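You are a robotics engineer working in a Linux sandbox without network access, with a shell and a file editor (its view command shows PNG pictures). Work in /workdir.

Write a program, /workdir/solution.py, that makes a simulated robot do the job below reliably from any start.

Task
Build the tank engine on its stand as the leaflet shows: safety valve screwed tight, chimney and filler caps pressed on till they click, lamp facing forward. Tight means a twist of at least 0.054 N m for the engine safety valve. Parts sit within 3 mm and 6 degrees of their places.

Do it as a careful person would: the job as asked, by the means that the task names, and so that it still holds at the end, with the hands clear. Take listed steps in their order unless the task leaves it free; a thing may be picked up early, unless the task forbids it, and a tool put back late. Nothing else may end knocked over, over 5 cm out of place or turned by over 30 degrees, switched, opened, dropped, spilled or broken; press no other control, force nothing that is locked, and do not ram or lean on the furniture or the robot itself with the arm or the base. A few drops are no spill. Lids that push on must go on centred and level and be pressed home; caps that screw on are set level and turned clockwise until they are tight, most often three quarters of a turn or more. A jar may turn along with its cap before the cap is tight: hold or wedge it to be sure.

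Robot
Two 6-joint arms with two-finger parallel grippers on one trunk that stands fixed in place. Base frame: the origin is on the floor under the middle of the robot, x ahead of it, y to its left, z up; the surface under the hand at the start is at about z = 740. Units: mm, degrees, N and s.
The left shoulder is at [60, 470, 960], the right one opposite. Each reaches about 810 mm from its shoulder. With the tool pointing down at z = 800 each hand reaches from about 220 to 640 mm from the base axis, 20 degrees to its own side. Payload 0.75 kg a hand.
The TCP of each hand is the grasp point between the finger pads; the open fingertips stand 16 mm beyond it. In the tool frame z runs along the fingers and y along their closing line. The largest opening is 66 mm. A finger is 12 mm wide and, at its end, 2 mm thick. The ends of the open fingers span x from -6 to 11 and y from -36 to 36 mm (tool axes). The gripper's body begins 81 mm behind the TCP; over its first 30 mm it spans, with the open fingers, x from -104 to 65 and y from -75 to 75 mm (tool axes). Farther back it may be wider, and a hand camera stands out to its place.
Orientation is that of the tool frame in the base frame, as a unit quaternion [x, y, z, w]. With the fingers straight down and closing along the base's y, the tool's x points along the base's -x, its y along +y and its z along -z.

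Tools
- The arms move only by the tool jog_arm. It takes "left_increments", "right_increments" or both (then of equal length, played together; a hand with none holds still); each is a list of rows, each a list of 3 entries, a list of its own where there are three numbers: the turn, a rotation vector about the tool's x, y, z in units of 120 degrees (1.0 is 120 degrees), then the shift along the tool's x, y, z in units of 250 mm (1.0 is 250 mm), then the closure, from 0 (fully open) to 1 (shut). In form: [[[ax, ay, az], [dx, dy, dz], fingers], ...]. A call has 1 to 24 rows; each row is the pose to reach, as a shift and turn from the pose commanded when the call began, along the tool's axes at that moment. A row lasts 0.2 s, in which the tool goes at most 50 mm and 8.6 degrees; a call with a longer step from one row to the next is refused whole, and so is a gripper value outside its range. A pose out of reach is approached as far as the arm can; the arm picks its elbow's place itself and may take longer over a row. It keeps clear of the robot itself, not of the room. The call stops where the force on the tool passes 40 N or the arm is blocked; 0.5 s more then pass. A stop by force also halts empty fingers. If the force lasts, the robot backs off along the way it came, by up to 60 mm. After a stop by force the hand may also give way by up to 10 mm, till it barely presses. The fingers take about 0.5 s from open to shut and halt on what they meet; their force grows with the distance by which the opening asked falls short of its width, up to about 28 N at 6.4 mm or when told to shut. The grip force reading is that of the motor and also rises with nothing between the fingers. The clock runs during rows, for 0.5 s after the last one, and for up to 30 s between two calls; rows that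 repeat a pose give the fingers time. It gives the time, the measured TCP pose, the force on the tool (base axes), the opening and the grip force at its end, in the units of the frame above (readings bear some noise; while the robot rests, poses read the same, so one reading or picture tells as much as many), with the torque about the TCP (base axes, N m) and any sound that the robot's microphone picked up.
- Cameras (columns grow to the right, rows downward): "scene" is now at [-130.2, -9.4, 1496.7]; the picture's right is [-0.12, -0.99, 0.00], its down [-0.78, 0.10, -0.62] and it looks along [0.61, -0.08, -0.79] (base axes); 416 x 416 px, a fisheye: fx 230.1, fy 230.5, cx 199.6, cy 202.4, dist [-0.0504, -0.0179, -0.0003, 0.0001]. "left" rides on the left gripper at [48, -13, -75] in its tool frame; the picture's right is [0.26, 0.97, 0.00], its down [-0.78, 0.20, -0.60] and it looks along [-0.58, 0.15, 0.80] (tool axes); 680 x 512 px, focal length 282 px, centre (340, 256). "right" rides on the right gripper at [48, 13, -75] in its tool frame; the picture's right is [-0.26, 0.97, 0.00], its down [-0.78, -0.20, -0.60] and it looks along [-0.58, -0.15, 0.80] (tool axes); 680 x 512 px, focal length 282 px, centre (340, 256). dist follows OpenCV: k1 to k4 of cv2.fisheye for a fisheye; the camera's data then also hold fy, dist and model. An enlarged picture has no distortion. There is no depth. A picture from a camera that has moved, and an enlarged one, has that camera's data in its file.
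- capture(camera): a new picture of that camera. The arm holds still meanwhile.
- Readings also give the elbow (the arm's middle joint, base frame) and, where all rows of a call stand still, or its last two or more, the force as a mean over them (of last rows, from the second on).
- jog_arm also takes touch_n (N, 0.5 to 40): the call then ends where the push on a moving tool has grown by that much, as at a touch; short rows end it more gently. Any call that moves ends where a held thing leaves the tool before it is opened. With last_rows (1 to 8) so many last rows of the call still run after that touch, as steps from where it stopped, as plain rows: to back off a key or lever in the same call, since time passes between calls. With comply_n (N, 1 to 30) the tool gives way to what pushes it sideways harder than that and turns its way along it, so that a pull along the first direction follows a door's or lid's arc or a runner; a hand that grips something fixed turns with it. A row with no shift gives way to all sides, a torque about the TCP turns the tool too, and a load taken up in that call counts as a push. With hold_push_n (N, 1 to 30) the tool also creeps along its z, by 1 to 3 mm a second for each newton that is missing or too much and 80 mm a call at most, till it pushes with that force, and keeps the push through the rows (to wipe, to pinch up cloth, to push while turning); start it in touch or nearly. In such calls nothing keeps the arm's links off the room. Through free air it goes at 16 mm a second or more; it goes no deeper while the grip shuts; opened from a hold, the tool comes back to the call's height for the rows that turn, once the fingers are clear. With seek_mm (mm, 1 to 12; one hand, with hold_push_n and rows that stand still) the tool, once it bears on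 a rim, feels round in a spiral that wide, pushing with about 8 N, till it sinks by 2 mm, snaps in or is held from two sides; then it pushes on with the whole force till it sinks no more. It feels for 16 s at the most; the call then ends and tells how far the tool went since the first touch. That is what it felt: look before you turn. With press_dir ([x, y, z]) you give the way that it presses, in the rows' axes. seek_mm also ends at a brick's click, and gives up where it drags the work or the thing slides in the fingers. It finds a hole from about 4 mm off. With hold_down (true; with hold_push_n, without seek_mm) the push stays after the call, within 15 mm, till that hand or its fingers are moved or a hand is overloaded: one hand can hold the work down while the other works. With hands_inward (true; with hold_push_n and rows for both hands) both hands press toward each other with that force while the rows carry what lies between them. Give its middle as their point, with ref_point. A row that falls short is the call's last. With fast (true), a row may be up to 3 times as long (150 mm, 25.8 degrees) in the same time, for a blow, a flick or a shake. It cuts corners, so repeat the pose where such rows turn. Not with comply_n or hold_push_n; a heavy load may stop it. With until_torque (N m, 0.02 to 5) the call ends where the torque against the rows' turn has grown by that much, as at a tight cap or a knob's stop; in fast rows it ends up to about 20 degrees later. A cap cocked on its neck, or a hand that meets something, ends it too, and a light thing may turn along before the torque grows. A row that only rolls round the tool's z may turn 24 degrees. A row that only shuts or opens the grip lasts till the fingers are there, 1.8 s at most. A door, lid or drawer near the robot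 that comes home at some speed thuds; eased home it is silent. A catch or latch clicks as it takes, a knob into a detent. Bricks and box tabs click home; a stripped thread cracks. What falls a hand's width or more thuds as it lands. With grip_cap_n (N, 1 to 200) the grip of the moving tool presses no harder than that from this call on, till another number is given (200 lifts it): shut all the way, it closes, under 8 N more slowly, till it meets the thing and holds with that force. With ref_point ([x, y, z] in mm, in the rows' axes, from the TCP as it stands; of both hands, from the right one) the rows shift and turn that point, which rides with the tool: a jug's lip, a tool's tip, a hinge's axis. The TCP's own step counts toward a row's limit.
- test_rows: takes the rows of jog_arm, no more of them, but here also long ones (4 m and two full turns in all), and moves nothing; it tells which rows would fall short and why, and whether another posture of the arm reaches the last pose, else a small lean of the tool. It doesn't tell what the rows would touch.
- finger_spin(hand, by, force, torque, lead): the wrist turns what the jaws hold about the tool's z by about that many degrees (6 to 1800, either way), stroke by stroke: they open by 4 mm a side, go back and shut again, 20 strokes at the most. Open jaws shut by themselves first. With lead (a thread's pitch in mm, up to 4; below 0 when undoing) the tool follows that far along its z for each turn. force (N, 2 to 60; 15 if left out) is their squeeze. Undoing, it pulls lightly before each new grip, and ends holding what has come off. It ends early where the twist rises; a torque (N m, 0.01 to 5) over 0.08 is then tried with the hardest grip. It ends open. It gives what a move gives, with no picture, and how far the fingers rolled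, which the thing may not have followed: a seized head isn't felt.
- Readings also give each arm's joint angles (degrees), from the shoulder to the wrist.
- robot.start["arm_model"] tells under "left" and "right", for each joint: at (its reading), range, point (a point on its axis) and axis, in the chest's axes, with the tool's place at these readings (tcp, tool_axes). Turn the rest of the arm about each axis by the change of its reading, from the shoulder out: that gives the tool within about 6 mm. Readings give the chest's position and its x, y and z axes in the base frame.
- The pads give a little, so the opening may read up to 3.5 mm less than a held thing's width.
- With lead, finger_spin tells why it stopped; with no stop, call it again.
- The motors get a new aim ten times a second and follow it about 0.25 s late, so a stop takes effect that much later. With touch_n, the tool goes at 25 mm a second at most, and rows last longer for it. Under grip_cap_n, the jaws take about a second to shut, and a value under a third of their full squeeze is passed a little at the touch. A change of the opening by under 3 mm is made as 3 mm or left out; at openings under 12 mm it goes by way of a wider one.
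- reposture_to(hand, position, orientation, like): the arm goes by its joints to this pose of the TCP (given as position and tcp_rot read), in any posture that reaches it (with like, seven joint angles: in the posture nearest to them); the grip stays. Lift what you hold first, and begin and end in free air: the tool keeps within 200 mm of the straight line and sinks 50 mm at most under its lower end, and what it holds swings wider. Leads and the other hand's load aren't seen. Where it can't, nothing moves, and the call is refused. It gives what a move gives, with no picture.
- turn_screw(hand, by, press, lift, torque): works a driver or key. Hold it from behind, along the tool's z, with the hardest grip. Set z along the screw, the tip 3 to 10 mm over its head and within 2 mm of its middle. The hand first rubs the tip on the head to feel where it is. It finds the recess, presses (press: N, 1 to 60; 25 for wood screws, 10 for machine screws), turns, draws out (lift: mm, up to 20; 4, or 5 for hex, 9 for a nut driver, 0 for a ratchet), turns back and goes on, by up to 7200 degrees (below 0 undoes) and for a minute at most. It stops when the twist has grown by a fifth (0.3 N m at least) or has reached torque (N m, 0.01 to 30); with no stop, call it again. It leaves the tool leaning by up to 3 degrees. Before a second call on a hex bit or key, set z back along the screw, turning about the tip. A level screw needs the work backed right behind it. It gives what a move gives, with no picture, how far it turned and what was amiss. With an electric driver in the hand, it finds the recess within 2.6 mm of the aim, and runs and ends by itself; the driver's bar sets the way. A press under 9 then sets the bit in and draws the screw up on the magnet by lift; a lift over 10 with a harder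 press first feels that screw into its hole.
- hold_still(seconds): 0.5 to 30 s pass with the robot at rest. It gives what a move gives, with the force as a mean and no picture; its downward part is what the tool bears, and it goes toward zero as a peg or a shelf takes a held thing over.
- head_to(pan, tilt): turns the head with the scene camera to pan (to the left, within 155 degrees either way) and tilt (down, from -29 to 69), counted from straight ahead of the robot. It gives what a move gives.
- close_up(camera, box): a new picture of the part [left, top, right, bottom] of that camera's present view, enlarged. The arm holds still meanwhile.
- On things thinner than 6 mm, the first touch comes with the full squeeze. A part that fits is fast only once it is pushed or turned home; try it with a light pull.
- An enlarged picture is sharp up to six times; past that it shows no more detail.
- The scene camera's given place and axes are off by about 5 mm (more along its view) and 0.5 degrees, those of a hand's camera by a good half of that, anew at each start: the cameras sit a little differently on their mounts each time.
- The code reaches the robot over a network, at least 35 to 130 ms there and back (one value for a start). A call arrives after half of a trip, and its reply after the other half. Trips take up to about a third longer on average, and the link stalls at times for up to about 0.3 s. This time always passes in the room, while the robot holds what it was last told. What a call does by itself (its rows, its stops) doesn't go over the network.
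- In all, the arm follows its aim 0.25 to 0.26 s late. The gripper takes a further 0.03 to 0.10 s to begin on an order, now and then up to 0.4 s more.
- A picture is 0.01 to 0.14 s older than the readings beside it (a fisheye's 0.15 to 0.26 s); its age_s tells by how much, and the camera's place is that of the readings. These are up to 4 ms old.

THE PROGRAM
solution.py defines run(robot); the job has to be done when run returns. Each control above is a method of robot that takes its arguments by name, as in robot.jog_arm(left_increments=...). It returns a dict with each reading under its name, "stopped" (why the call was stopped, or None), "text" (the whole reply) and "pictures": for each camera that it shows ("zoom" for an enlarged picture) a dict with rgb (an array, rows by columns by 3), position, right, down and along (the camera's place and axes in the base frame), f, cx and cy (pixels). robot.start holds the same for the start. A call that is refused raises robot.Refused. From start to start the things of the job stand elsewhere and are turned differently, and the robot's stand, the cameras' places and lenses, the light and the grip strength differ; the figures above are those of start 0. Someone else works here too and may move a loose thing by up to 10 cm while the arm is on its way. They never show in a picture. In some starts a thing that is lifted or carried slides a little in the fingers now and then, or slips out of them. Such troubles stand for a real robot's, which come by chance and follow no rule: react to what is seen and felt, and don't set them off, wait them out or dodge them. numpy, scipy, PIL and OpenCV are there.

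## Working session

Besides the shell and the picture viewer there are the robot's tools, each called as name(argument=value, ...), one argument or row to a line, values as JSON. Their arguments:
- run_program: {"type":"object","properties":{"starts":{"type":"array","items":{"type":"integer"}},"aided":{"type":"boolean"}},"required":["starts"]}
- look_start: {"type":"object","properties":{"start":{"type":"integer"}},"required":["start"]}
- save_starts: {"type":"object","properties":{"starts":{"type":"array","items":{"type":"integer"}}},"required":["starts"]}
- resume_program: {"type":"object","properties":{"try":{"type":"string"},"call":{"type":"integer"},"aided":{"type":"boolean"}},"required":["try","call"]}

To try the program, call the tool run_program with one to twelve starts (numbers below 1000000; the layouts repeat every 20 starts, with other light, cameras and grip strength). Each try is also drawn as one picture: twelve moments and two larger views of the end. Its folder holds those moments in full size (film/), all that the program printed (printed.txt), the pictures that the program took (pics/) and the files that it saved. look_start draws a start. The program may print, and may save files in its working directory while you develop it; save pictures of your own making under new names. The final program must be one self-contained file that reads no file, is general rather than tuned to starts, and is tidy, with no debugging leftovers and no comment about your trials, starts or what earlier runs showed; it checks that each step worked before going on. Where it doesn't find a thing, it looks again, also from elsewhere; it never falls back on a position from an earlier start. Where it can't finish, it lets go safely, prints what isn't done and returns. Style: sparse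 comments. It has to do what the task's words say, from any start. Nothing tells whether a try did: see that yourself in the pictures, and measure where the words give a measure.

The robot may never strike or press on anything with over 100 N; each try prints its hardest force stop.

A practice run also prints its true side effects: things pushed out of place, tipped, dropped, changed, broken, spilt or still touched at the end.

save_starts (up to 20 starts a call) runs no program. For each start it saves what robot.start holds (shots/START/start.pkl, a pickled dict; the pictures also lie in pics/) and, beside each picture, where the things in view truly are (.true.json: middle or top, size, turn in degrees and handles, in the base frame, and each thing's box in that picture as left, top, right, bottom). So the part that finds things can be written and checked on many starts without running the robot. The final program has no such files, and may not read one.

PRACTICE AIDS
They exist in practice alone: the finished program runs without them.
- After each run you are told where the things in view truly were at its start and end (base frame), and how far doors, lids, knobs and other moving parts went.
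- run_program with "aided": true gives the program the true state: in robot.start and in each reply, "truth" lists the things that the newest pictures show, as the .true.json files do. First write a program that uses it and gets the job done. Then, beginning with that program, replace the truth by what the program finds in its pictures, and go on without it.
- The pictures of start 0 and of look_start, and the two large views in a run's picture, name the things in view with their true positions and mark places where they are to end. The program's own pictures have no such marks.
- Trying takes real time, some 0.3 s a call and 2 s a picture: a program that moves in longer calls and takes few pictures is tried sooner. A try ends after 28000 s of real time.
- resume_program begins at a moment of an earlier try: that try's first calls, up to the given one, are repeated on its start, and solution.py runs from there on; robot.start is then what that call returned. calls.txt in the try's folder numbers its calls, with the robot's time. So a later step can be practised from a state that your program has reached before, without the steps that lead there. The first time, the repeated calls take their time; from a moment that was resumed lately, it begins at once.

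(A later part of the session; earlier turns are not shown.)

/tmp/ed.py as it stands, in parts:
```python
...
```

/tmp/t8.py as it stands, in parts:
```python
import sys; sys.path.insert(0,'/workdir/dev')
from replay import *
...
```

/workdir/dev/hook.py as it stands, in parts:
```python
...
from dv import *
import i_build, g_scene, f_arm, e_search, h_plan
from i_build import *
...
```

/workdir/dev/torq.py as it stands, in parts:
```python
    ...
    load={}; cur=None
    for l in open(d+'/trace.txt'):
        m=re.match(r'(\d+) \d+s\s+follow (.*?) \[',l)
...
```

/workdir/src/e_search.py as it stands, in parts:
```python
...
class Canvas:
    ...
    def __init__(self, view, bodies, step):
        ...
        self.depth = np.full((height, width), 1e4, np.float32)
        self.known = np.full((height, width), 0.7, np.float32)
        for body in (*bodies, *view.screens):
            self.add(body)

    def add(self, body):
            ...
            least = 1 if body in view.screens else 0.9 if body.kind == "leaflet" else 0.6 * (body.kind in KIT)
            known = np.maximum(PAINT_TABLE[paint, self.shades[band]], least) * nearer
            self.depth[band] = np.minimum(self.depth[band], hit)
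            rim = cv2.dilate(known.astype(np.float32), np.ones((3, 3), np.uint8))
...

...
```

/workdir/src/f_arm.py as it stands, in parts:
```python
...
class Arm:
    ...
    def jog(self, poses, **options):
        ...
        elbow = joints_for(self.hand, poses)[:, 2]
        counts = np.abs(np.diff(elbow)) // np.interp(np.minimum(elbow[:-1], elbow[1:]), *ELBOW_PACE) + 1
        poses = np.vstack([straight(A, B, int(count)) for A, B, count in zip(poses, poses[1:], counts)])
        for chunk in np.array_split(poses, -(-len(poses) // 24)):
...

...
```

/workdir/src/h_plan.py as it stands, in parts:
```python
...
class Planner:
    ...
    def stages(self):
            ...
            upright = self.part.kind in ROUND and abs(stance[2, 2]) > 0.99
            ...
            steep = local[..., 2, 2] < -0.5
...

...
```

View /workdir/v/a.png

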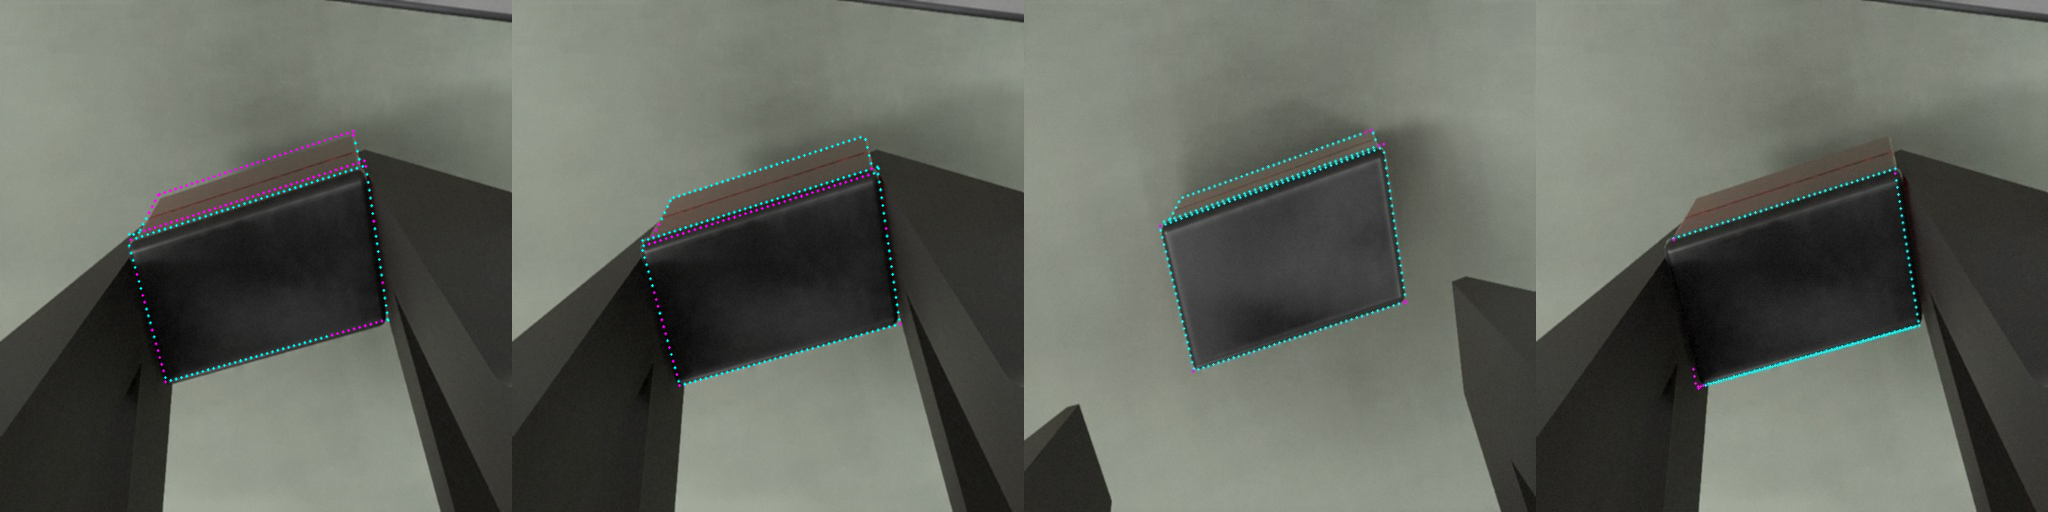

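```bash
cd /workdir; python3 - <<'E'
import sys; sys.path.insert(0,'/tmp')
from ed import sub
sub('e_search','''        self.known = np.full((height, width), 0.7, np.float32)
''','''        self.known = np.full((height, width), 0.7, np.float32)
        self.shadow = PAINT_TABLE[BLACK, self.shades] * any(body.kind == "chassis" for body in bodies)
''')
sub('e_search','''            known = np.maximum(PAINT_TABLE[paint, self.shades[band]], least) * nearer
''','''            least = np.where(paint == SLATE, self.shadow[band], least)
            known = np.maximum(PAINT_TABLE[paint, self.shades[band]], least) * nearer
''')
sub('f_arm','''        counts = np.abs(np.diff(elbow)) // np.interp(np.minimum(elbow[:-1], elbow[1:]), *ELBOW_PACE) + 1
''','''        steps, paces = inv(poses[:-1]) @ poses[1:], np.interp(np.minimum(elbow[:-1], elbow[1:]), *ELBOW_PACE)
        counts = np.max([np.abs(np.diff(elbow)) / paces, norm(steps[:, :3, 3]) / 49, norm(rotvec(steps[:, :3, :3])) / 8.4], 0) + 1
''')
sub('h_plan','''            local = (stance @ self.twins)[None] @ tool[:, None]
''','''            local = (stance @ self.twins[::1 + (self.part.kind in ROUND)])[None] @ tool[:, None]
''')
sub('h_plan','''                        np.minimum.at(row, g, strain(arm, pose @ local[g, s], 15, self.weight) + cost[g, s])
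''','''                        if norm(pose[:2, 3] - SHOULDER[arm.hand][:2]) < 770:
                            np.minimum.at(row, g, strain(arm, pose @ local[g, s], 15, self.weight) + cost[g, s])
''')
E
python3 /tmp/t8.py | tail -15
cat > /tmp/t9.py <<'E'
import sys; sys.path.insert(0,'/workdir/dev')
from replay import *
for d in sorted(glob.glob('/workdir/runs/03[467]_start*')):
    L={int(l.split()[0]):l for l in open(d+'/trace.txt') if '  load ' in l and (' False ' in l or float(l.split(' m ')[1].split()[0])<0.72)}
    for n,l in L.items():
        f=glob.glob(d+'/s/%04d_look.pkl'%(n-1))+glob.glob(d+'/s/%04d_look.pkl'%n)
        if not f: continue
        k=int(os.path.basename(f[0])[:4]); B=restore(f[0]); S=B.scene; p=picture(d,k); arm=S.arms[HANDS.index(p['name'])]; arm.picture=p
        near=zoomed(d,n,arm) if k!=n else view_of(p,arm.camera,arm.fingers); part=arm.load; others=S.things(part); axes=arm.tool.T[:3,:3]
        skew=0.25 if part.kind in FLAT_SIDED else 1.5
        fit([near], [part], {part: leeway([1, 0.5, 1], [skew, 4, skew], axes)}, others, (3, 1.5, 1))
        e=evidence([near],part,others); es=edge_support([near],[part],others)
        if e.match<0.7 and es>0.5: print(d[-11:],'m %.2f es %.2f'%(e.match,es),l[:150].strip())
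E
python3 /tmp/t9.py; grep -n "^WRIST\|WRIST =\|WRIST," src/a_base.py; sed -n 1,30p dev/plan.py
```

```text
28 6 [100.53   0.7    1.  ] [-0.9 -0.1 -1.1  0.6 -1.6 -0.1]
[32.67  0.64  0.21] [463. -30. 771.] -0.25
[27.84  0.65  0.25] [460. -98. 784.] 0.04
[22.16  0.55  0.35] [ 460. -101.  772.] 0.05
[18.33  0.58  0.32] [ 457. -113.  772.] 0.34
[15.41  0.35  0.14] [462. -25. 773.] -0.96
[14.33  0.48  0.34] [ 455. -102.  784.] 0.61

[26.35  0.63  0.26] [459. -98. 783.] 0.04
[15.55  0.18  0.36] [455. -95. 785.] 0.56
[15.27  0.58  0.26] [ 449. -111.  774.] 0.71
[10.52  0.5   0.34] [ 459. -101.  775.] 0.01
[8.2  0.39 0.24] [ 454. -104.  776.] 0.57
[-19.82   0.21   0.22] [460. -97. 786.] 0.01

034_start41 m 0.47 es 0.79 83 122s   load cap True m 0.47 sh 1.00 [-1.1, -0.0, 0.3, -0.4, -0.5, -0.1] w 13.90 truth-me [-2.3, -4.9, 1.7] t1 y-22.0
034_start41 m 0.65 es 0.75 121 214s   load valve True m 0.65 sh 1.00 [0.3, 0.1, -0.5, -2.6, 0.0, -1.7] w 29.80 truth-me [-1.8, -5.7, 0.6] t93 y85.0
034_start41 m 0.65 es 0.88 248 401s   load tank True m 0.65 sh 0.78 [-0.1, -0.1, 0.2, 0.8, 0.8, 0.4] w 20.20 truth-me [-2.1, -4.4, 0.7] t1 y-101.0
034_start41 m 0.69 es 0.85 314 509s   load tank False m 0.69 sh 1.00 [0.5, 0.6, 0.1, -1.0, -7.2, 1.1] w 20.40 truth-me [-2.0, -4.1, 0.5] t51 y-86.0
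034_start41 m 0.69 es 0.81 340 551s   load lamp True m 0.69 sh 0.96 [-0.3, 0.1, 0.6, -0.4, -0.2, -1.5] w 12.60 truth-me [-3.7, -5.0, -0.0] t1 y178.0
034_start41 m 0.60 es 0.69 511 811s   load valve True m 0.60 sh 1.00 [0.8, 0.1, -0.4, 0.8, -0.1, -0.8] w 14.60 truth-me [-1.1, -5.0, 0.1] t90 y177.0
034_start41 m 0.53 es 0.68 515 820s   load valve True m 0.56 sh 1.00 [0.1, 0.0, -0.3, 0.7, -0.1, -0.2] w 14.60 truth-me [-2.9, -4.1, 1.4] t1 y45.0
034_start41 m 0.60 es 0.73 820 1398s   load gas tank True m 0.60 sh 1.00 [0.2, 0.2, 0.6, 0.0, -0.0, 0.0] w 24.80 truth-me [-3.5, -4.2, -1.0] t0 y-79.0
034_start41 m 0.68 es 0.78 824 1408s   load gas tank True m 0.68 sh 1.00 [0.0, 0.0, -0.0, -0.0, 0.0, -0.1] w 24.80 truth-me [-2.6, -5.8, -1.0] t1 y46.0
034_start41 m 0.68 es 0.75 857 1452s   load cab True m 0.68 sh 0.63 [-1.3, 1.2, 0.7, -1.8, -1.1, -1.0] w 2.00 truth-me [-3.0, -5.4, 1.1] t1 y-30.0
034_start41 m 0.68 es 0.74 861 1464s   load cab True m 0.68 sh 0.62 [-0.0, -0.0, 0.2, -0.1, 0.3, 0.0] w 2.00 truth-me [-2.3, -4.9, 0.4] t1 y90.0
034_start41 m 0.31 es 0.75 1013 1735s   load cap True m 0.31 sh 1.00 [0.0, 0.0, -0.1, -0.1, -0.0, 0.0] w 13.90 truth-me [-2.7, -4.7, 0.9] t0 y-15.0
034_start41 m 0.68 es 0.77 1051 1789s   load chimney True m 0.68 sh 0.94 [0.1, -0.0, 0.2, -0.2, -0.3, 0.1] w 14.50
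034_start43 m 0.66 es 0.74 115 169s   load wheelset True m 0.71 sh 0.59 [-0.0, 0.0, 0.0, 0.1, 0.1, -0.0] w 6.20 truth-me [-2.6, 3.0, -0.4] t32 y90.0
034_start43 m 0.65 es 0.76 146 214s   load wheelset True m 0.71 sh 0.57 [-0.1, 0.0, -0.0, -0.0, 0.1, -0.1] w 6.00 truth-me [-2.8, 2.5, -0.2] t61 y89.0
034_start43 m 0.61 es 0.71 461 714s   load valve True m 0.61 sh 1.00 [-0.2, -0.1, -0.1, -3.1, 0.2, 1.2] w 14.60 truth-me [-2.6, 1.2, 0.5] t90 y-20.0
034_start43 m 0.64 es 0.74 464 720s   load valve True m 0.64 sh 1.00 [0.2, 0.1, -0.3, -2.6, -0.3, -0.8] w 14.60 truth-me [-2.1, 2.2, 0.6] t92 y-2.0
034_start43 m 0.63 es 0.67 481 746s   load valve True m 0.63 sh 1.00 [0.0, -0.1, 0.0, 0.3, 0.8, 1.3] w 14.60 truth-me [-2.8, 1.3, 1.5] t90 y-2.0
034_start43 m 0.60 es 0.69 485 754s   load valve True m 0.60 sh 1.00 [-0.0, -0.1, 0.1, 1.1, 0.3, 1.3] w 14.60 truth-me [-3.6, 2.2, 0.6] t2 y130.0
034_start43 m 0.62 es 0.81 639 1129s   load sand dome True m 0.62 sh 1.00 [-0.4, -0.1, -1.3, -0.1, -0.8, -0.3] w 20.00 truth-me [-3.9, 4.1, -0.2] t129 y68.0
034_start43 m 0.62 es 0.80 741 1273s   load bunker True m 0.67 sh 1.00 [0.1, -0.0, -0.1, 0.0, 0.2, -0.0] w 18.20 truth-me [-3.8, 4.1, -4.0] t1 y89.0
034_start43 m 0.51 es 0.74 772 1313s   load gas tank True m 0.51 sh 1.00 [0.6, 0.1, -0.4, -0.1, -0.3, -0.0] w 24.70 truth-me [-4.4, 2.7, -2.0] t0 y61.0
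034_start43 m 0.70 es 0.80 777 1325s   load gas tank True m 0.70 sh 1.00 [-0.0, 0.0, -0.1, -0.0, 0.0, -0.0] w 24.70 truth-me [-3.3, 2.3, -2.7] t0 y144.0
034_start43 m 0.68 es 0.72 811 1373s   load cab True m 0.68 sh 1.00 [-0.0, -0.0, 0.1, -0.0, -0.0, -0.1] w 44.70 truth-me [-3.3, 3.1, 0.4] t0 y89.0
034_start43 m 0.70 es 0.77 820 1384s   load cab True m 0.70 sh 1.00 [-1.7, 0.5, -1.2, -0.8, -3.6, 0.0] w 44.50 truth-me [-2.8, 3.2, 0.2] t4 y89.0
034_start43 m 0.63 es 0.82 916 1541s   load cap True m 0.63 sh 1.00 [-0.1, -0.0, 0.3, -0.1, -0.6, 0.1] w 13.80
034_start43 m 0.63 es 0.77 1026 1751s   load chimney True m 0.63 sh 0.93 [0.1, -0.0, -0.2, -0.3, 0.1, 0.3] w 14.60 truth-me [-2.6, 2.8, -1.4] t1 y-85.0
034_start44 m 0.53 es 0.55 91 134s   load wheelset False m 0.76 sh 0.59 [1.6, -0.1, 5.9, -0.0, -0.3, 0.2] w 6.10 truth-me [-2.5, 1.1, 0.2] t37 y89.0
034_start44 m 0.53 es 0.68 439 684s   load valve True m 0.53 sh 0.99 [-0.7, 0.1, -0.0, -0.8, -0.4, -0.5] w 14.80 truth-me [-2.3, 1.3, 1.1] t89 y162.0
034_start44 m 0.62 es 0.69 457 716s   load valve True m 0.62 sh 1.00 [0.1, 0.1, -0.3, 1.2, -0.6, -0.3] w 14.80 truth-me [-3.5, 0.3, -0.2] t90 y112.0
034_start44 m 0.53 es 0.69 461 724s   load valve True m 0.53 sh 1.00 [-0.0, -0.0, 0.1, 1.0, 0.1, -0.3] w 14.80 truth-me [-2.5, 1.5, 2.1] t1 y70.0
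034_start44 m 0.63 es 0.79 694 1208s   load bunker True m 0.69 sh 1.00 [-0.1, 0.6, 0.3, -0.7, 0.4, 0.1] w 18.40 truth-me [-2.8, 1.6, -3.5] t4 y100.0
034_start44 m 0.61 es 0.76 697 1211s   load bunker True m 0.67 sh 1.00 [0.1, 0.1, 0.1, -0.2, 0.1, -0.0] w 18.40 truth-me [-2.8, 1.5, -3.9] t1 y91.0
034_start44 m 0.68 es 0.73 726 1246s   load gas tank True m 0.68 sh 1.00 [-0.3, 0.2, 0.3, 0.4, 0.0, 0.2] w 24.80 truth-me [-2.8, 2.1, -1.0] t0 y-82.0
034_start44 m 0.50 es 0.79 851 1440s   load cap True m 0.50 sh 1.00 [0.1, -0.0, 0.0, -0.0, 0.1, 0.1] w 14.00
034_start44 m 0.69 es 0.80 882 1497s   load cap True m 0.69 sh 0.99 [-0.1, -0.1, -0.2, 0.0, -0.0, -0.0] w 14.00 truth-me [-3.0, -0.2, 1.0] t180 y38.0
034_start44 m 0.67 es 0.85 906 1574s   load cap True m 0.67 sh 1.00 [0.2, 0.0, -0.1, -0.0, 0.2, 0.0] w 14.00 truth-me [65.1, 2.8, -22.2] t0 y74.0
034_start45 m 0.64 es 0.76 187 280s   load toolbox True m 0.64 sh 1.00 [-0.1, 0.2, -0.6, 0.2, -0.4, 0.1] w 14.40 truth-me [-5.2, -5.3, -0.2] t0 y-38.0
034_start45 m 0.67 es 0.74 191 289s   load toolbox True m 0.67 sh 1.00 [0.1, -0.0, -0.2, 0.1, -0.3, -0.0] w 14.40 truth-me [-4.7, -5.4, -0.5] t1 y-170.0
034_start45 m 0.61 es 0.79 280 417s   load lamp True m 0.62 sh 0.95 [-0.1, 0.2, 0.7, 0.1, -0.2, -0.9] w 12.50 truth-me [-5.6, -5.0, -0.9] t0 y140.0
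034_start45 m 0.63 es 0.61 421 666s   load valve True m 0.63 sh 1.00 [-0.8, -0.1, 0.2, 0.1, -0.1, -1.3] w 14.70 truth-me [-5.0, -5.6, 0.1] t59 y-92.0
034_start45 m 0.46 es 0.61 424 672s   load valve True m 0.46 sh 1.00 [0.3, 0.1, -0.1, -0.6, -0.0, -0.7] w 14.70 truth-me [-4.9, -5.9, 1.1] t1 y34.0
034_start45 m 0.58 es 0.73 570 1000s   load sand dome True m 0.58 sh 1.00 [-0.6, -0.1, 0.3, 0.0, 1.1, 0.3] w 19.80 truth-me [-5.5, -6.2, 0.2] t129 y-43.0
034_start45 m 0.62 es 0.79 642 1100s   load bunker True m 0.69 sh 1.00 [-0.6, -0.4, 1.6, 1.9, -1.2, 0.5] w 18.20 truth-me [-3.6, -5.0, -3.2] t2 y5.0
034_start45 m 0.53 es 0.69 646 1109s   load bunker True m 0.58 sh 1.00 [0.2, 0.0, -0.2, 0.1, 0.5, 0.1] w 18.20 truth-me [-4.8, -6.2, -4.3] t4 y-90.0
034_start45 m 0.64 es 0.73 673 1139s   load gas tank True m 0.64 sh 1.00 [-0.2, 0.3, 0.4, 0.1, 0.1, -0.2] w 24.60 truth-me [-4.3, -5.5, -3.1] t0 y-112.0
034_start45 m 0.62 es 0.76 677 1150s   load gas tank True m 0.62 sh 1.00 [0.0, 0.0, -0.2, 0.3, -0.0, -0.2] w 24.60 truth-me [-4.5, -5.0, -3.4] t1 y-19.0
034_start45 m 0.63 es 0.74 703 1181s   load cab True m 0.63 sh 1.00 [-0.1, 0.1, -0.1, 0.1, -0.2, -0.1] w 44.50 truth-me [-4.8, -6.8, -1.0] t0 y78.0
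034_start45 m 0.65 es 0.73 705 1185s   load cab True m 0.65 sh 1.00 [-0.0, -0.1, 0.0, -0.1, 0.1, 0.1] w 44.50 truth-me [-3.9, -5.5, -0.5] t0 y90.0
034_start45 m 0.40 es 0.75 768 1295s   load cap True m 0.40 sh 1.00 [0.1, 0.0, 0.0, -0.1, -0.1, 0.0] w 13.80 truth-me [-4.0, -5.8, -0.5] t1 y-163.0
034_start45 m 0.66 es 0.83 790 1333s   load cap True m 0.70 sh 1.00 [0.1, 0.1, -0.2, -0.2, -0.4, -0.0] w 13.80 truth-me [-4.5, -6.7, -0.2] t0 y54.0
034_start45 m 0.70 es 0.80 795 1356s   load cap True m 0.70 sh 1.00 [0.0, -0.0, -0.1, 0.0, 0.0, 0.1] w 13.80
034_start47 m 0.68 es 0.77 127 204s   load wheelset True m 0.68 sh 0.53 [1.2, -0.1, -0.8, -0.2, 3.2, -0.6] w 6.00 truth-me [-0.8, 6.1, -0.7] t20 y92.0
034_start47 m 0.50 es 0.76 346 554s   load lamp True m 0.51 sh 0.99 [-0.1, 0.1, -0.0, 0.4, -0.0, -2.8] w 12.80 truth-me [0.5, 5.4, -0.7] t0 y-49.0
034_start47 m 0.52 es 0.76 366 585s   load lamp True m 0.53 sh 0.97 [-0.1, -0.1, 0.2, -0.2, -0.1, 1.6] w 12.80 truth-me [0.5, 5.2, -0.1] t0 y-52.0
034_start47 m 0.67 es 0.73 391 623s   load smokebox True m 0.67 sh 1.00 [-0.0, -0.1, -0.1, 0.3, -0.2, 0.4] w 47.20 truth-me [0.2, 6.4, -0.6] t90 y-73.0
034_start47 m 0.61 es 0.65 466 741s   load valve True m 0.61 sh 0.99 [-0.0, 0.1, -0.4, -0.3, -0.0, 0.3] w 14.50 truth-me [-0.9, 7.0, 0.6] t90 y-121.0
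034_start47 m 0.53 es 0.63 470 750s   load valve True m 0.53 sh 0.99 [0.2, -0.1, -0.1, 0.4, -0.0, 0.0] w 14.50 truth-me [-0.6, 6.5, 0.6] t2 y45.0
034_start47 m 0.69 es 0.84 751 1512s   load steam dome True m 0.69 sh 0.99 [-0.0, 0.0, -0.2, -0.2, -0.2, 0.2] w 24.20 truth-me [-0.3, 6.6, -1.3] t1 y180.0
034_start47 m 0.64 es 0.77 772 1540s   load bunker True m 0.70 sh 1.00 [0.2, 0.2, -1.6, 0.6, 0.0, 0.1] w 18.20 truth-me [0.6, 6.3, -3.8] t2 y90.0
034_start47 m 0.65 es 0.76 802 1580s   load gas tank True m 0.65 sh 1.00 [-0.1, 0.3, 0.3, -0.6, -0.3, -0.2] w 25.00 truth-me [-0.2, 5.6, -1.8] t0 y134.0
034_start47 m 0.66 es 0.75 805 1585s   load gas tank True m 0.66 sh 1.00 [-0.0, -0.0, -0.0, -0.0, 0.0, 0.2] w 25.00 truth-me [-0.5, 6.1, -2.1] t1 y84.0
034_start47 m 0.68 es 0.72 836 1626s   load cab True m 0.68 sh 1.00 [-0.0, -0.0, 0.1, 0.0, 0.0, -0.0] w 44.50 truth-me [-0.2, 6.2, 0.1] t0 y90.0
034_start47 m 0.69 es 0.85 946 1823s   load cap True m 0.69 sh 1.00 [0.2, 0.0, -0.2, 0.0, 0.1, -0.1] w 14.00 truth-me [-0.4, 7.1, -0.2] t0 y117.0
034_start47 m 0.70 es 0.78 972 1858s   load chimney True m 0.70 sh 0.96 [0.3, 0.3, 0.2, 0.9, -1.0, 0.6] w 16.80 truth-me [0.3, 7.0, -0.6] t88 y66.0
034_start47 m 0.67 es 0.77 976 1867s   load chimney True m 0.67 sh 0.96 [-0.1, 0.0, 0.1, 0.4, -0.2, -0.3] w 16.80 truth-me [-0.2, 6.6, -1.0] t1 y-143.0
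034_start49 m 0.53 es 0.82 172 304s   load cap True m 0.53 sh 0.99 [0.1, 0.0, 0.0, 0.0, -0.1, 0.0] w 13.90 truth-me [4.7, 4.3, 0.1] t1 y-29.0
034_start49 m 0.58 es 0.59 252 416s   load wheelset True m 0.71 sh 0.48 [-0.6, 0.0, -0.7, 0.0, 2.1, -0.1] w 6.10 truth-me [3.1, 5.3, -1.2] t53 y92.0
034_start49 m 0.61 es 0.56 328 537s   load chassis False m 0.76 sh 0.48 [-2.7, -1.1, 0.7, 2.7, -5.9, 3.1] w 29.60 truth-me [6.2, 5.8, 1.1] t23 y-41.0
034_start50 m 0.69 es 0.89 88 110s   load chimney True m 0.69 sh 0.90 [0.2, -0.0, 0.2, -0.1, -0.3, -0.2] w 14.80 truth-me [-4.0, -6.0, 0.1] t83 y-4.0
034_start50 m 0.60 es 0.86 92 122s   load chimney True m 0.60 sh 0.90 [0.0, -0.0, -0.1, -0.1, -0.2, 0.0] w 14.80 truth-me [-3.2, -4.7, -0.9] t1 y-125.0
034_start50 m 0.50 es 0.80 108 160s   load cap True m 0.50 sh 1.00 [-1.2, -0.1, 0.1, 0.2, -0.0, 0.0] w 14.00 truth-me [-4.8, -6.0, 1.8] t1 y10.0
034_start50 m 0.69 es 0.81 134 215s   load wheelset True m 0.69 sh 0.59 [-0.2, 0.0, 0.1, 0.2, -0.1, -0.2] w 6.20 truth-me [-4.5, -4.8, 0.4] t9 y90.0
034_start50 m 0.69 es 0.72 167 262s   load wheelset True m 0.69 sh 0.58 [-0.0, 0.0, -0.1, -0.7, 0.2, -0.0] w 6.20 truth-me [-5.2, -5.6, -0.1] t20 y-90.0
034_start50 m 0.56 es 0.80 453 717s   load valve True m 0.57 sh 0.99 [0.0, -0.0, 0.1, -0.8, 0.1, 0.1] w 14.40 truth-me [-5.0, -5.6, 1.3] t1 y155.0
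034_start50 m 0.63 es 0.76 733 1258s   load bunker True m 0.68 sh 1.00 [0.6, 0.3, -1.8, 0.7, 0.8, 0.3] w 18.30 truth-me [-5.4, -4.6, -2.6] t2 y-91.0
034_start50 m 0.68 es 0.78 805 1350s   load cab True m 0.68 sh 0.68 [-0.4, -1.2, 1.0, 1.8, -0.6, 0.5] w 2.00 truth-me [-8.1, -6.6, 0.5] t2 y24.0
034_start50 m 0.65 es 0.85 876 1471s   load cap True m 0.65 sh 1.00 [0.2, 0.1, -0.5, -0.8, -0.3, -0.3] w 14.00
034_start50 m 0.67 es 0.84 879 1480s   load cap True m 0.67 sh 1.00 [0.0, 0.0, -0.1, -0.1, 0.2, -0.0] w 14.00
034_start50 m 0.58 es 0.60 918 1544s   load cap False m 0.59 sh 1.00 [0.0, -0.0, -0.1, 1.9, -13.9, 1.4] w 14.00 truth-me [99.2, 336.8, 71.3] t0 y26.0
034_start50 m 0.61 es 0.83 921 1559s   load cap False m 0.62 sh 1.00 [-0.0, -0.0, 0.1, -2.1, 13.8, -0.9] w 14.00
034_start50 m 0.51 es 0.80 924 1571s   load cap True m 0.51 sh 1.00 [-0.1, 0.0, 0.2, -0.4, -0.2, -0.0] w 14.00
034_start50 m 0.69 es 0.85 967 1635s   load chimney True m 0.69 sh 0.94 [-0.3, 0.1, 0.9, 0.1, -0.3, -0.1] w 16.40 truth-me [-2.4, -4.4, 1.0] t0 y-124.0
034_start50 m 0.68 es 0.84 970 1638s   load chimney True m 0.68 sh 0.94 [0.0, -0.0, 0.0, 0.1, 0.1, 0.1] w 16.40 truth-me [-3.4, -5.2, -0.1] t0 y-131.0
034_start52 m 0.68 es 0.80 312 464s   load lamp True m 0.68 sh 0.95 [-1.2, -0.9, 0.2, -1.2, 0.3, -0.0] w 12.80 truth-me [-5.1, -3.3, 0.2] t0 y-127.0
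034_start52 m 0.68 es 0.84 315 468s   load lamp True m 0.67 sh 0.94 [-0.0, -0.2, -0.3, 0.4, -0.4, 1.2] w 12.80 truth-me [-4.2, -3.4, -0.9] t1 y-90.0
034_start52 m 0.58 es 0.65 427 648s   load valve True m 0.58 sh 0.99 [0.3, -0.1, -0.0, 0.6, -1.2, -0.2] w 14.50 truth-me [-4.3, -3.0, 0.1] t90 y-2.0
034_start52 m 0.53 es 0.65 431 655s   load valve True m 0.53 sh 1.00 [0.2, -0.0, -0.2, -0.1, -0.2, -0.7] w 14.50 truth-me [-5.3, -3.0, 1.4] t2 y138.0
034_start52 m 0.64 es 0.79 657 1160s   load bunker True m 0.68 sh 1.00 [-0.0, -0.1, 0.1, 0.4, 0.3, 0.1] w 18.40 truth-me [-3.9, -2.5, -3.3] t2 y-90.0
034_start52 m 0.62 es 0.75 686 1202s   load gas tank True m 0.62 sh 1.00 [0.0, 0.1, 0.9, 0.4, -0.2, 0.2] w 24.70 truth-me [-4.7, -2.5, -2.4] t1 y159.0
034_start52 m 0.64 es 0.74 689 1208s   load gas tank True m 0.64 sh 1.00 [-0.1, -0.2, 0.1, 0.5, 0.1, 0.3] w 24.70 truth-me [-4.5, -2.2, -1.6] t0 y-148.0
034_start52 m 0.67 es 0.79 872 1510s   load chimney True m 0.67 sh 0.96 [-0.1, -0.0, 0.0, 0.8, -0.2, -0.3] w 15.00 truth-me [-3.5, -1.5, -0.3] t1 y-164.0
034_start53 m 0.70 es 0.77 93 124s   load chimney True m 0.70 sh 0.96 [-0.0, -0.1, -0.0, -0.1, 0.0, 0.1] w 14.70 truth-me [5.8, 3.5, -0.3] t91 y170.0
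034_start53 m 0.61 es 0.72 147 265s   load lamp True m 0.63 sh 0.97 [0.0, -0.1, 0.0, 0.3, -0.3, -0.3] w 12.60 truth-me [7.7, 3.1, -0.3] t1 y-13.0
034_start53 m 0.50 es 0.69 150 275s   load lamp True m 0.50 sh 0.97 [0.1, -0.1, -0.0, 0.4, -0.1, 1.0] w 12.60 truth-me [5.8, 1.2, -1.9] t0 y-150.0
034_start53 m 0.70 es 0.76 169 307s   load wheelset True m 0.70 sh 0.45 [0.1, -0.0, -0.3, -0.5, -0.1, 0.0] w 5.90 truth-me [6.2, 2.9, -1.6] t37 y91.0
034_start53 m 0.69 es 0.78 204 358s   load wheelset True m 0.70 sh 0.45 [-0.1, -0.0, -0.1, -0.2, -0.1, -0.2] w 5.90 truth-me [7.0, 3.6, -1.4] t30 y-90.0
034_start53 m 0.64 es 0.80 278 464s   load toolbox True m 0.64 sh 1.00 [-0.4, -0.1, -0.4, -0.0, -0.6, 0.1] w 14.30 truth-me [7.8, 2.6, -0.4] t0 y10.0
034_start53 m 0.53 es 0.72 454 738s   load lamp True m 0.53 sh 0.97 [-0.2, -0.2, 0.5, -0.2, -0.5, 0.7] w 12.60 truth-me [6.3, 0.7, -1.5] t0 y-150.0
< truncated lines 115-341 >
...7_start80 m 0.70 es 0.76 191 297s   load cab True m 0.70 sh 1.00 [-0.7, -0.1, -0.4, 0.1, -0.1, -0.1] w 44.40 truth-me [-0.1, 3.0, 1.1] t0 y-95.0
037_start80 m 0.66 es 0.82 237 387s   load lamp True m 0.66 sh 0.98 [0.2, 0.1, 0.5, -0.3, 0.5, -0.1] w 12.80 truth-me [-1.7, 4.1, 0.2] t0 y153.0
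037_start82 m 0.70 es 0.81 101 135s   load wheelset True m 0.70 sh 0.52 [-0.9, 0.1, -1.3, 0.2, 2.2, 0.3] w 6.40 truth-me [7.5, -4.8, -0.5] t11 y-166.0
037_start82 m 0.70 es 0.77 104 140s   load wheelset True m 0.70 sh 0.51 [-0.2, -0.1, -0.0, -0.1, -0.0, -0.1] w 6.40 truth-me [5.5, -4.6, -0.6] t27 y90.0
037_start82 m 0.56 es 0.81 155 225s   load cap True m 0.56 sh 1.00 [-0.3, -0.0, 0.1, -0.0, -0.6, -0.0] w 14.10
037_start82 m 0.37 es 0.54 159 252s   load cap False m 0.37 sh 0.98 [1.8, -0.9, -3.3, -1.8, -9.9, -1.3] w 14.10 truth-me [6.1, -6.5, -3.1] t0 y-104.0
037_start82 m 0.57 es 0.63 163 277s   load cap False m 0.72 sh 1.00 [-2.9, 0.9, 5.2, 2.0, 10.0, 0.7] w 14.10 truth-me [6.0, -4.5, -0.6] t10 y141.0
037_start82 m 0.53 es 0.80 167 302s   load cap True m 0.53 sh 0.99 [-0.8, -0.0, 0.9, 0.3, 0.3, 0.1] w 13.80 truth-me [6.6, -4.9, 0.3] t1 y-108.0
037_start82 m 0.57 es 0.81 202 372s   load lamp True m 0.57 sh 1.00 [0.3, 0.0, -0.4, 0.1, -0.5, -0.1] w 13.10 truth-me [5.7, -4.8, -0.6] t0 y-127.0
037_start82 m 0.67 es 0.75 245 436s   load toolbox True m 0.67 sh 1.00 [-0.4, 0.0, -0.7, -0.1, -0.1, -0.1] w 14.70 truth-me [4.7, -4.9, 0.3] t0 y-167.0
037_start82 m 0.58 es 0.65 496 846s   load valve True m 0.58 sh 1.00 [0.2, -0.3, -0.5, 0.0, -0.6, -0.8] w 14.70 truth-me [6.2, -6.0, 0.7] t90 y179.0
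037_start82 m 0.57 es 0.64 500 855s   load valve True m 0.57 sh 1.00 [-0.0, 0.0, 0.1, -0.6, 0.2, -0.7] w 14.70 truth-me [4.2, -6.1, 1.2] t3 y12.0
037_start83 m 0.70 es 0.76 94 142s   load wheelset True m 0.70 sh 0.55 [-0.0, 0.0, -0.1, 0.1, 0.0, -0.0] w 6.40 truth-me [0.6, 0.2, 0.8] t29 y90.0
037_start83 m 0.69 es 0.76 146 218s   load wheelset True m 0.69 sh 0.54 [-0.1, -0.0, -0.0, 0.5, -0.1, 0.1] w 6.40 truth-me [0.4, 0.4, 0.9] t22 y-90.0
037_start83 m 0.55 es 0.77 223 399s   load gas tank True m 0.55 sh 1.00 [-1.1, 0.3, 0.5, 0.1, -1.0, -0.1] w 24.80 truth-me [-0.6, 1.1, -0.4] t0 y60.0
037_start83 m 0.58 es 0.75 227 412s   load gas tank True m 0.58 sh 1.00 [-0.4, -0.5, 0.2, 1.7, -0.8, 0.6] w 24.80 truth-me [1.2, 0.5, -0.9] t0 y22.0
037_start83 m 0.59 es 0.67 251 463s   load valve True m 0.59 sh 0.99 [-0.1, -0.0, -0.4, -0.2, 0.1, 0.4] w 14.40 truth-me [0.4, -0.2, 1.5] t90 y-19.0
037_start83 m 0.59 es 0.70 254 478s   load valve True m 0.59 sh 1.00 [-0.2, -0.1, 0.1, -2.6, 0.0, -0.0] w 14.40 truth-me [1.4, 0.2, 1.9] t92 y-42.0
037_start84 m 0.70 es 0.73 125 170s   load wheelset True m 0.70 sh 0.46 [-0.1, 0.0, 0.2, -0.1, -0.1, -0.1] w 6.20 truth-me [-6.5, -9.1, 1.3] t21 y176.0
037_start84 m 0.68 es 0.81 208 338s   load cap True m 0.68 sh 1.00 [-0.0, 0.0, -0.1, -0.2, -0.0, 0.1] w 13.80 truth-me [-11.6, -9.2, 2.4] t1 y-54.0
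037_start84 m 0.52 es 0.72 224 390s   load cap True m 0.52 sh 1.00 [-0.7, -0.3, -0.2, 0.2, -5.0, 0.0] w 13.80 truth-me [-9.8, -10.3, 2.2] t179 y38.0
037_start84 m 0.65 es 0.78 228 416s   load cap True m 0.65 sh 1.00 [-0.4, -0.3, -0.1, 2.1, -4.2, 1.0] w 13.80 truth-me [-9.2, -6.8, 1.2] t175 y-170.0
037_start84 m 0.49 es 0.64 245 442s   load valve True m 0.49 sh 1.00 [0.2, -0.0, -0.4, -1.3, -0.5, -0.9] w 14.60 truth-me [-10.3, -9.2, 2.2] t89 y162.0
037_start84 m 0.60 es 0.69 249 452s   load valve True m 0.60 sh 1.00 [-0.1, -0.0, -0.1, -2.3, -0.4, 0.1] w 14.60 truth-me [-12.0, -10.3, 2.3] t93 y-3.0
037_start84 m 0.69 es 0.76 332 600s   load toolbox False m 0.84 sh 0.99 [-5.1, -0.8, 0.9, -0.0, -26.7, 0.1] w 29.20 truth-me [-5.6, -7.9, 4.1] t1 y109.0
037_start87 m 0.70 es 0.75 139 176s   load cab True m 0.70 sh 0.98 [0.0, -0.1, -0.5, 0.1, 0.4, -0.0] w 44.50 truth-me [3.4, 3.1, 0.5] t0 y96.0
037_start87 m 0.70 es 0.77 141 184s   load cab True m 0.70 sh 0.98 [-0.1, 0.0, -0.1, -0.1, 0.1, 0.1] w 44.50 truth-me [4.4, 2.8, 0.3] t0 y-50.0
037_start87 m 0.68 es 0.82 310 445s   load lamp True m 0.68 sh 0.98 [0.0, 0.1, 0.6, 0.0, 0.1, 0.0] w 13.00 truth-me [5.0, 3.4, 0.6] t0 y7.0
037_start87 m 0.69 es 0.82 313 454s   load lamp True m 0.69 sh 0.98 [-0.1, 0.0, 0.0, 0.0, -0.1, 0.0] w 13.00 truth-me [2.8, 1.2, -0.6] t0 y-130.0
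037_start87 m 0.64 es 0.65 470 680s   load valve True m 0.64 sh 1.00 [0.2, -0.0, 0.1, -0.7, -0.1, 0.5] w 14.50 truth-me [2.0, 2.9, 0.3] t90 y-123.0
037_start87 m 0.49 es 0.66 474 688s   load valve True m 0.49 sh 1.00 [0.1, 0.0, 0.5, -0.6, 0.9, 0.3] w 14.70 truth-me [3.4, 2.9, 0.9] t0 y89.0
037_start88 m 0.50 es 0.79 154 245s   load cap True m 0.50 sh 1.00 [-0.8, -0.1, -0.0, 0.3, 0.3, 0.1] w 14.00
037_start88 m 0.69 es 0.84 158 272s   load cap True m 0.69 sh 1.00 [-0.0, 0.0, -0.2, 0.0, -0.1, -0.1] w 14.00
037_start88 m 0.65 es 0.85 174 320s   load cap True m 0.65 sh 1.00 [0.1, 0.0, -0.2, -0.3, 0.1, -0.2] w 13.70 truth-me [-4.2, 10.3, 1.5] t0 y-18.0
037_start88 m 0.66 es 0.79 348 635s   load lamp True m 0.66 sh 1.00 [-0.5, -0.1, -0.3, 0.2, -0.3, -0.2] w 13.00 truth-me [-3.7, 11.3, 1.7] t0 y137.0
037_start88 m 0.65 es 0.82 351 642s   load lamp True m 0.65 sh 1.00 [0.3, 0.0, -0.1, 0.1, -0.1, -0.0] w 13.00 truth-me [-3.9, 9.1, 0.3] t0 y-91.0
037_start88 m 0.63 es 0.65 439 772s   load valve True m 0.63 sh 1.00 [-0.5, 0.3, 0.8, -0.7, 1.0, -0.6] w 14.80 truth-me [-5.6, 10.4, 2.6] t90 y116.0
037_start88 m 0.54 es 0.60 442 780s   load valve True m 0.54 sh 0.99 [1.1, -0.2, 1.2, -0.1, -3.4, -0.3] w 14.80 truth-me [-3.6, 11.2, 2.0] t1 y-87.0
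037_start90 m 0.69 es 0.83 207 350s   load cap True m 0.69 sh 1.00 [-0.3, -0.1, 0.0, -0.0, -0.4, 0.0] w 13.90 truth-me [2.2, -0.5, 0.6] t1 y11.0
037_start90 m 0.62 es 0.83 210 371s   load cap True m 0.62 sh 1.00 [-0.2, -0.0, 0.1, -0.0, 0.0, 0.1] w 13.90 truth-me [3.8, -2.0, -0.6] t0 y37.0
037_start90 m 0.69 es 0.78 266 566s   load valve True m 0.69 sh 1.00 [0.4, 0.2, -0.0, 7.8, -0.2, 2.2] w 14.60 truth-me [0.6, 0.1, -0.1] t90 y146.0
037_start90 m 0.67 es 0.77 269 594s   load valve True m 0.67 sh 1.00 [0.1, -0.1, -0.1, 0.9, 0.3, -0.3] w 14.60 truth-me [-1.8, -0.2, -0.1] t90 y-145.0
037_start91 m 0.66 es 0.76 95 137s   load wheelset True m 0.66 sh 0.57 [0.0, 0.0, -0.1, -0.4, -0.0, -0.3] w 6.50 truth-me [-0.3, -0.7, -0.5] t45 y90.0
037_start91 m 0.69 es 0.76 114 160s   load wheelset True m 0.69 sh 0.60 [-0.6, -0.0, 0.1, -0.5, 0.4, 0.0] w 6.50 truth-me [1.4, 1.1, -0.0] t32 y-101.0
037_start91 m 0.70 es 0.76 118 167s   load wheelset True m 0.70 sh 0.60 [-0.1, 0.0, -0.1, -0.4, -0.1, -0.1] w 6.50 truth-me [-0.5, -0.2, -0.1] t0 y89.0
037_start91 m 0.57 es 0.79 138 218s   load cap True m 0.57 sh 1.00 [-0.3, 0.1, -0.8, -0.2, -0.2, 0.1] w 14.10 truth-me [1.3, -1.1, 1.4] t0 y-8.0
037_start91 m 0.38 es 0.77 142 240s   load cap True m 0.38 sh 1.00 [0.0, -0.0, -0.2, 0.1, -0.2, -0.2] w 14.10 truth-me [0.3, 0.4, -0.1] t0 y143.0
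037_start91 m 0.45 es 0.79 159 281s   load cap True m 0.45 sh 1.00 [-0.8, 0.0, 0.4, 0.1, -0.3, 0.1] w 14.10 truth-me [1.1, -0.9, 1.1] t0 y-147.0
037_start91 m 0.60 es 0.80 162 300s   load cap True m 0.60 sh 1.00 [-0.2, -0.0, -0.1, -0.2, -0.2, -0.0] w 14.10 truth-me [0.6, 0.8, 0.8] t0 y-72.0
037_start91 m 0.56 es 0.52 178 322s   load valve True m 0.56 sh 1.00 [0.3, -0.2, -1.1, -1.8, 1.0, 0.5] w 14.40 truth-me [2.6, -1.3, 0.1] t90 y64.0
037_start91 m 0.52 es 0.55 181 329s   load valve True m 0.52 sh 1.00 [0.2, -0.0, -0.1, -1.7, 0.2, 0.8] w 14.40 truth-me [0.8, -1.1, -0.9] t90 y-3.0
037_start91 m 0.69 es 0.82 330 540s   load lamp True m 0.68 sh 1.00 [-0.4, 0.1, 0.1, 0.1, -0.4, 0.0] w 12.90 truth-me [0.4, -0.9, -0.7] t0 y21.0
037_start91 m 0.59 es 0.66 480 755s   load valve True m 0.59 sh 0.99 [-0.4, -0.0, 0.3, -1.2, 0.0, -0.7] w 14.80 truth-me [-0.2, -0.4, 1.2] t90 y-3.0
037_start91 m 0.60 es 0.70 484 763s   load valve True m 0.60 sh 1.00 [0.2, -0.2, -0.2, -1.3, -0.4, -3.0] w 14.80 truth-me [-0.9, -0.4, 1.2] t2 y126.0
037_start92 m 0.58 es 0.51 94 126s   load wheelset True m 0.70 sh 0.48 [-0.7, 0.0, -0.5, 0.1, 2.7, 0.6] w 6.20 truth-me [-3.1, -0.1, -0.2] t18 y96.0
037_start92 m 0.59 es 0.80 147 221s   load cap True m 0.59 sh 1.00 [0.2, 0.1, -0.6, -0.2, 0.2, -0.0] w 13.90 truth-me [-3.5, 0.0, 0.7] t1 y-63.0
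037_start92 m 0.68 es 0.79 150 240s   load cap True m 0.68 sh 1.00 [0.0, 0.0, -0.2, -0.4, -0.0, -0.0] w 13.90 truth-me [-2.3, -0.5, 0.1] t0 y-177.0
037_start92 m 0.70 es 0.78 168 295s   load cab True m 0.70 sh 1.00 [-0.1, -0.2, -0.4, 0.3, -0.1, 0.0] w 44.70 truth-me [-1.8, 0.5, 0.2] t0 y106.0
037_start92 m 0.68 es 0.73 170 302s   load cab True m 0.68 sh 1.00 [0.1, -0.0, 0.0, 0.0, -0.0, 0.0] w 44.70 truth-me [-1.0, -0.2, -0.7] t0 y-110.0
037_start92 m 0.67 es 0.82 229 437s   load lamp True m 0.67 sh 0.94 [-0.3, -0.6, 0.6, -0.5, 1.0, -0.3] w 13.00 truth-me [-3.9, -1.2, -0.5] t0 y-127.0
037_start92 m 0.66 es 0.79 382 640s   load lamp True m 0.67 sh 0.99 [0.2, -0.0, -0.4, 0.1, 0.0, 0.0] w 12.80 truth-me [-2.8, -0.0, -0.5] t0 y10.0
037_start92 m 0.59 es 0.64 500 819s   load valve True m 0.59 sh 0.99 [-0.5, 0.1, 0.0, -0.1, -1.6, -0.8] w 14.70 truth-me [-3.1, -2.1, 1.3] t90 y-3.0
037_start92 m 0.53 es 0.61 503 825s   load valve True m 0.53 sh 0.99 [0.2, -0.0, -0.3, -0.8, -0.1, -0.6] w 14.70 truth-me [-3.5, 0.1, 0.6] t3 y37.0
037_start95 m 0.69 es 0.77 120 161s   load wheelset True m 0.69 sh 0.60 [-0.1, 0.1, -0.1, -0.1, -0.0, -0.1] w 6.30 truth-me [3.8, -3.6, -0.8] t19 y-90.0
037_start95 m 0.41 es 0.66 177 297s   load valve True m 0.41 sh 1.00 [-0.6, 0.1, -0.5, 1.7, 2.4, 0.6] w 14.50 truth-me [4.0, -4.0, -0.4] t90 y72.0
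037_start95 m 0.47 es 0.62 180 310s   load valve True m 0.47 sh 1.00 [-0.4, 0.0, 0.5, 1.6, -0.5, 0.6] w 14.50 truth-me [3.1, -3.4, 0.6] t94 y138.0
037_start95 m 0.62 es 0.80 332 541s   load lamp True m 0.62 sh 0.99 [-0.2, 0.0, 0.3, 0.0, -0.3, 0.0] w 12.80 truth-me [3.2, -2.2, -0.9] t1 y50.0
037_start95 m 0.59 es 0.60 417 673s   load valve False m 0.59 sh 1.00 [0.1, 0.3, 1.0, 0.4, 8.1, -0.9] w 14.70 truth-me [4.9, -2.7, 2.4] t90 y137.0
037_start95 m 0.42 es 0.62 420 680s   load valve False m 0.42 sh 1.00 [-0.3, -0.1, -0.9, -1.0, -7.6, 0.2] w 14.70 truth-me [3.3, -2.9, 1.2] t4 y61.0
037_start95 m 0.55 es 0.65 423 684s   load valve True m 0.55 sh 1.00 [0.3, 0.1, -0.0, -0.6, -0.0, 0.3] w 14.70 truth-me [3.9, -2.9, 1.1] t3 y29.0
037_start96 m 0.67 es 0.72 97 141s   load wheelset True m 0.67 sh 0.58 [-0.2, -0.1, 0.3, 0.2, -0.4, -0.1] w 6.20 truth-me [3.6, -5.2, 0.3] t21 y58.0
037_start96 m 0.68 es 0.75 100 144s   load wheelset True m 0.68 sh 0.58 [-0.1, -0.1, -0.0, -0.4, 0.0, 0.1] w 6.20 truth-me [3.4, -6.5, 0.2] t15 y90.0
037_start96 m 0.69 es 0.82 124 178s   load wheelset True m 0.69 sh 0.49 [-0.9, 0.1, -0.9, 0.3, 1.3, 0.4] w 6.10 truth-me [4.8, -5.8, 0.3] t11 y113.0
037_start96 m 0.52 es 0.52 128 186s   load wheelset True m 0.52 sh 0.51 [-0.6, 0.1, 0.4, -0.6, -4.3, 1.4] w 6.10 truth-me [4.1, -5.9, 0.4] t1 y-90.0
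037_start96 m 0.69 es 0.70 155 226s   load wheelset True m 0.69 sh 0.60 [0.4, -0.1, -0.2, 0.3, 0.3, -0.0] w 6.20 truth-me [4.0, -5.5, 0.0] t10 y-96.0
037_start96 m 0.69 es 0.70 158 230s   load wheelset True m 0.69 sh 0.60 [0.1, -0.0, -0.1, 0.2, 0.1, -0.1] w 6.20 truth-me [2.6, -6.9, -0.2] t3 y-90.0
037_start96 m 0.57 es 0.80 184 296s   load cap True m 0.57 sh 1.00 [-0.0, 0.0, 0.3, 0.1, -0.1, 0.1] w 14.00 truth-me [4.2, -7.1, 1.9] t0 y169.0
037_start96 m 0.40 es 0.65 261 504s   load valve True m 0.40 sh 1.00 [-0.6, -0.1, -0.1, -1.7, 0.4, -1.1] w 14.60 truth-me [3.8, -6.4, 1.2] t90 y91.0
037_start96 m 0.53 es 0.64 264 511s   load valve True m 0.53 sh 1.00 [-0.3, 0.1, 0.3, -0.8, 0.3, -0.4] w 14.60 truth-me [3.0, -6.6, 0.5] t93 y38.0
037_start99 m 0.69 es 0.79 89 121s   load wheelset True m 0.69 sh 0.48 [0.0, -0.0, -0.1, 0.9, 0.1, 0.2] w 6.00 truth-me [-0.4, -2.1, -1.2] t21 y-90.0
037_start99 m 0.66 es 0.82 142 196s   load chimney True m 0.66 sh 0.89 [0.2, -0.1, 0.1, 0.0, 0.3, 0.1] w 14.70 truth-me [-1.2, -1.0, -1.1] t1 y-95.0
037_start99 m 0.63 es 0.64 162 274s   load cap False m 0.63 sh 1.00 [-0.8, -0.2, 1.4, 0.4, 7.3, -0.0] w 14.10 truth-me [0.1, -0.5, 1.1] t0 y-128.0
037_start99 m 0.69 es 0.82 165 295s   load cap False m 0.69 sh 1.00 [0.8, 0.2, -1.5, -0.3, -7.4, -0.0] w 14.10 truth-me [-0.1, -0.7, 0.6] t7 y-136.0
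037_start99 m 0.67 es 0.71 168 318s   load cap False m 0.67 sh 0.99 [-0.9, -0.2, 1.6, -0.8, 8.8, 0.2] w 14.10 truth-me [0.2, -1.0, 1.2] t1 y-128.0
037_start99 m 0.65 es 0.82 171 339s   load cap False m 0.65 sh 1.00 [0.9, 0.3, -1.6, 0.7, -8.8, -0.1] w 14.10 truth-me [-0.8, -0.2, 0.5] t9 y-136.0
037_start99 m 0.68 es 0.81 194 441s   load cap True m 0.68 sh 1.00 [0.1, -0.0, -0.1, 0.0, 0.1, -0.0] w 14.10 truth-me [-0.3, -1.0, -0.1] t0 y142.0
037_start99 m 0.54 es 0.65 234 564s   load valve True m 0.54 sh 0.99 [0.1, 0.2, -0.3, -1.5, -3.2, -1.0] w 14.40 truth-me [-0.5, -0.9, 1.2] t90 y-131.0
037_start99 m 0.61 es 0.66 237 598s   load valve True m 0.61 sh 1.00 [-0.2, -0.1, 0.0, -1.1, -0.4, -0.4] w 14.40 truth-me [0.1, -0.1, 1.2] t92 y-162.0
89:ELBOW_OFFSET, LINK, WRIST = 59.5, 300.0, 199.7
import sys; sys.path.insert(0,'/workdir/dev')
from reg import *
from i_build import *
class Fake: pass
def mkbuilder(s):
    r=Fake(); r.start=pickle.load(open(f'/workdir/shots/{s}/start.pkl','rb')); Bd=Builder(r); S=Bd.scene
    R=pickle.load(open(f'/workdir/dev/reg/{s}.pkl','rb')); B=[Body(k,SHAPES[k],T) for k,T in R['B']]
    S.bench=B[0]; S.table=Body('table',SHAPES['table'],S.bench.T); S.floors=[S.table]+[Body(k,SHAPES[k],S.bench.T) for k in('board','fixtures')]+[Body('platform',SHAPES['platform'],np.eye(4))]
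    S.leaflet=Body('leaflet',SHAPES['leaflet'],S.bench.T@frame(about('z',-90),[0,-210,-9])); S.loose=B[1:]
    for b in S.loose: b.T=shift(0,0,-np.clip(gap_below(b,[S.bench,S.table]),-5,5))@b.T; b.sights=[UP]*3
    Bd.fitted['stand']=S.bench
    for a in S.arms: a.errors[0]=-float(os.environ.get('BACK',0))
    return Bd
def mkscene(s): return mkbuilder(s).scene
def ov(leg,P): return overload(leg.arm.hand,leg.arm.joints(P@leg.grasp),W[0])
W=[0]
def desc(leg): return ('(%+.1f %+.1f)'%(ov(leg,leg.source),ov(leg,leg.target)) if W[0]>.2 else '')+'%s%.0f/%.0f/%.0f'%(leg.arm.hand[0].upper(),leg.cost,angle((leg.source@leg.grasp)[:3,2],-UP),angle((leg.target@leg.grasp)[:3,2],-UP))
class Stop(Exception): pass
def simulate(B,verbose=7):
    S=B.scene; msg=[]
    def take(part,leg,force=0): B.got=(part,leg); raise Stop
    B.take=take; B.shove=lambda p:False
    urgent={p.kind for p in S.loose if S.behind_engine(p.middle) and B.planner(p).shut_in()}; msg.append(str(urgent))
    for name,early in [(n,True) for n in list(SEATS)[:2:-1] if SEATS[n].kind in urgent]+[(n,False) for n in WHEELSETS]+[(n,True) for n in list(SEATS)[:2:-1]]+[(n,False) for n in list(SEATS)[2:]]:
        kind=SEATS[name].kind; m=[]; cost=0
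        for n in range(6):
            parts=[p for p in S.loose if p.kind==kind and (not early or S.behind_engine(p.middle))]
            if not parts: break
            try: B.fetch(parts,name,early)
            except Stop: part,leg=B.got
```

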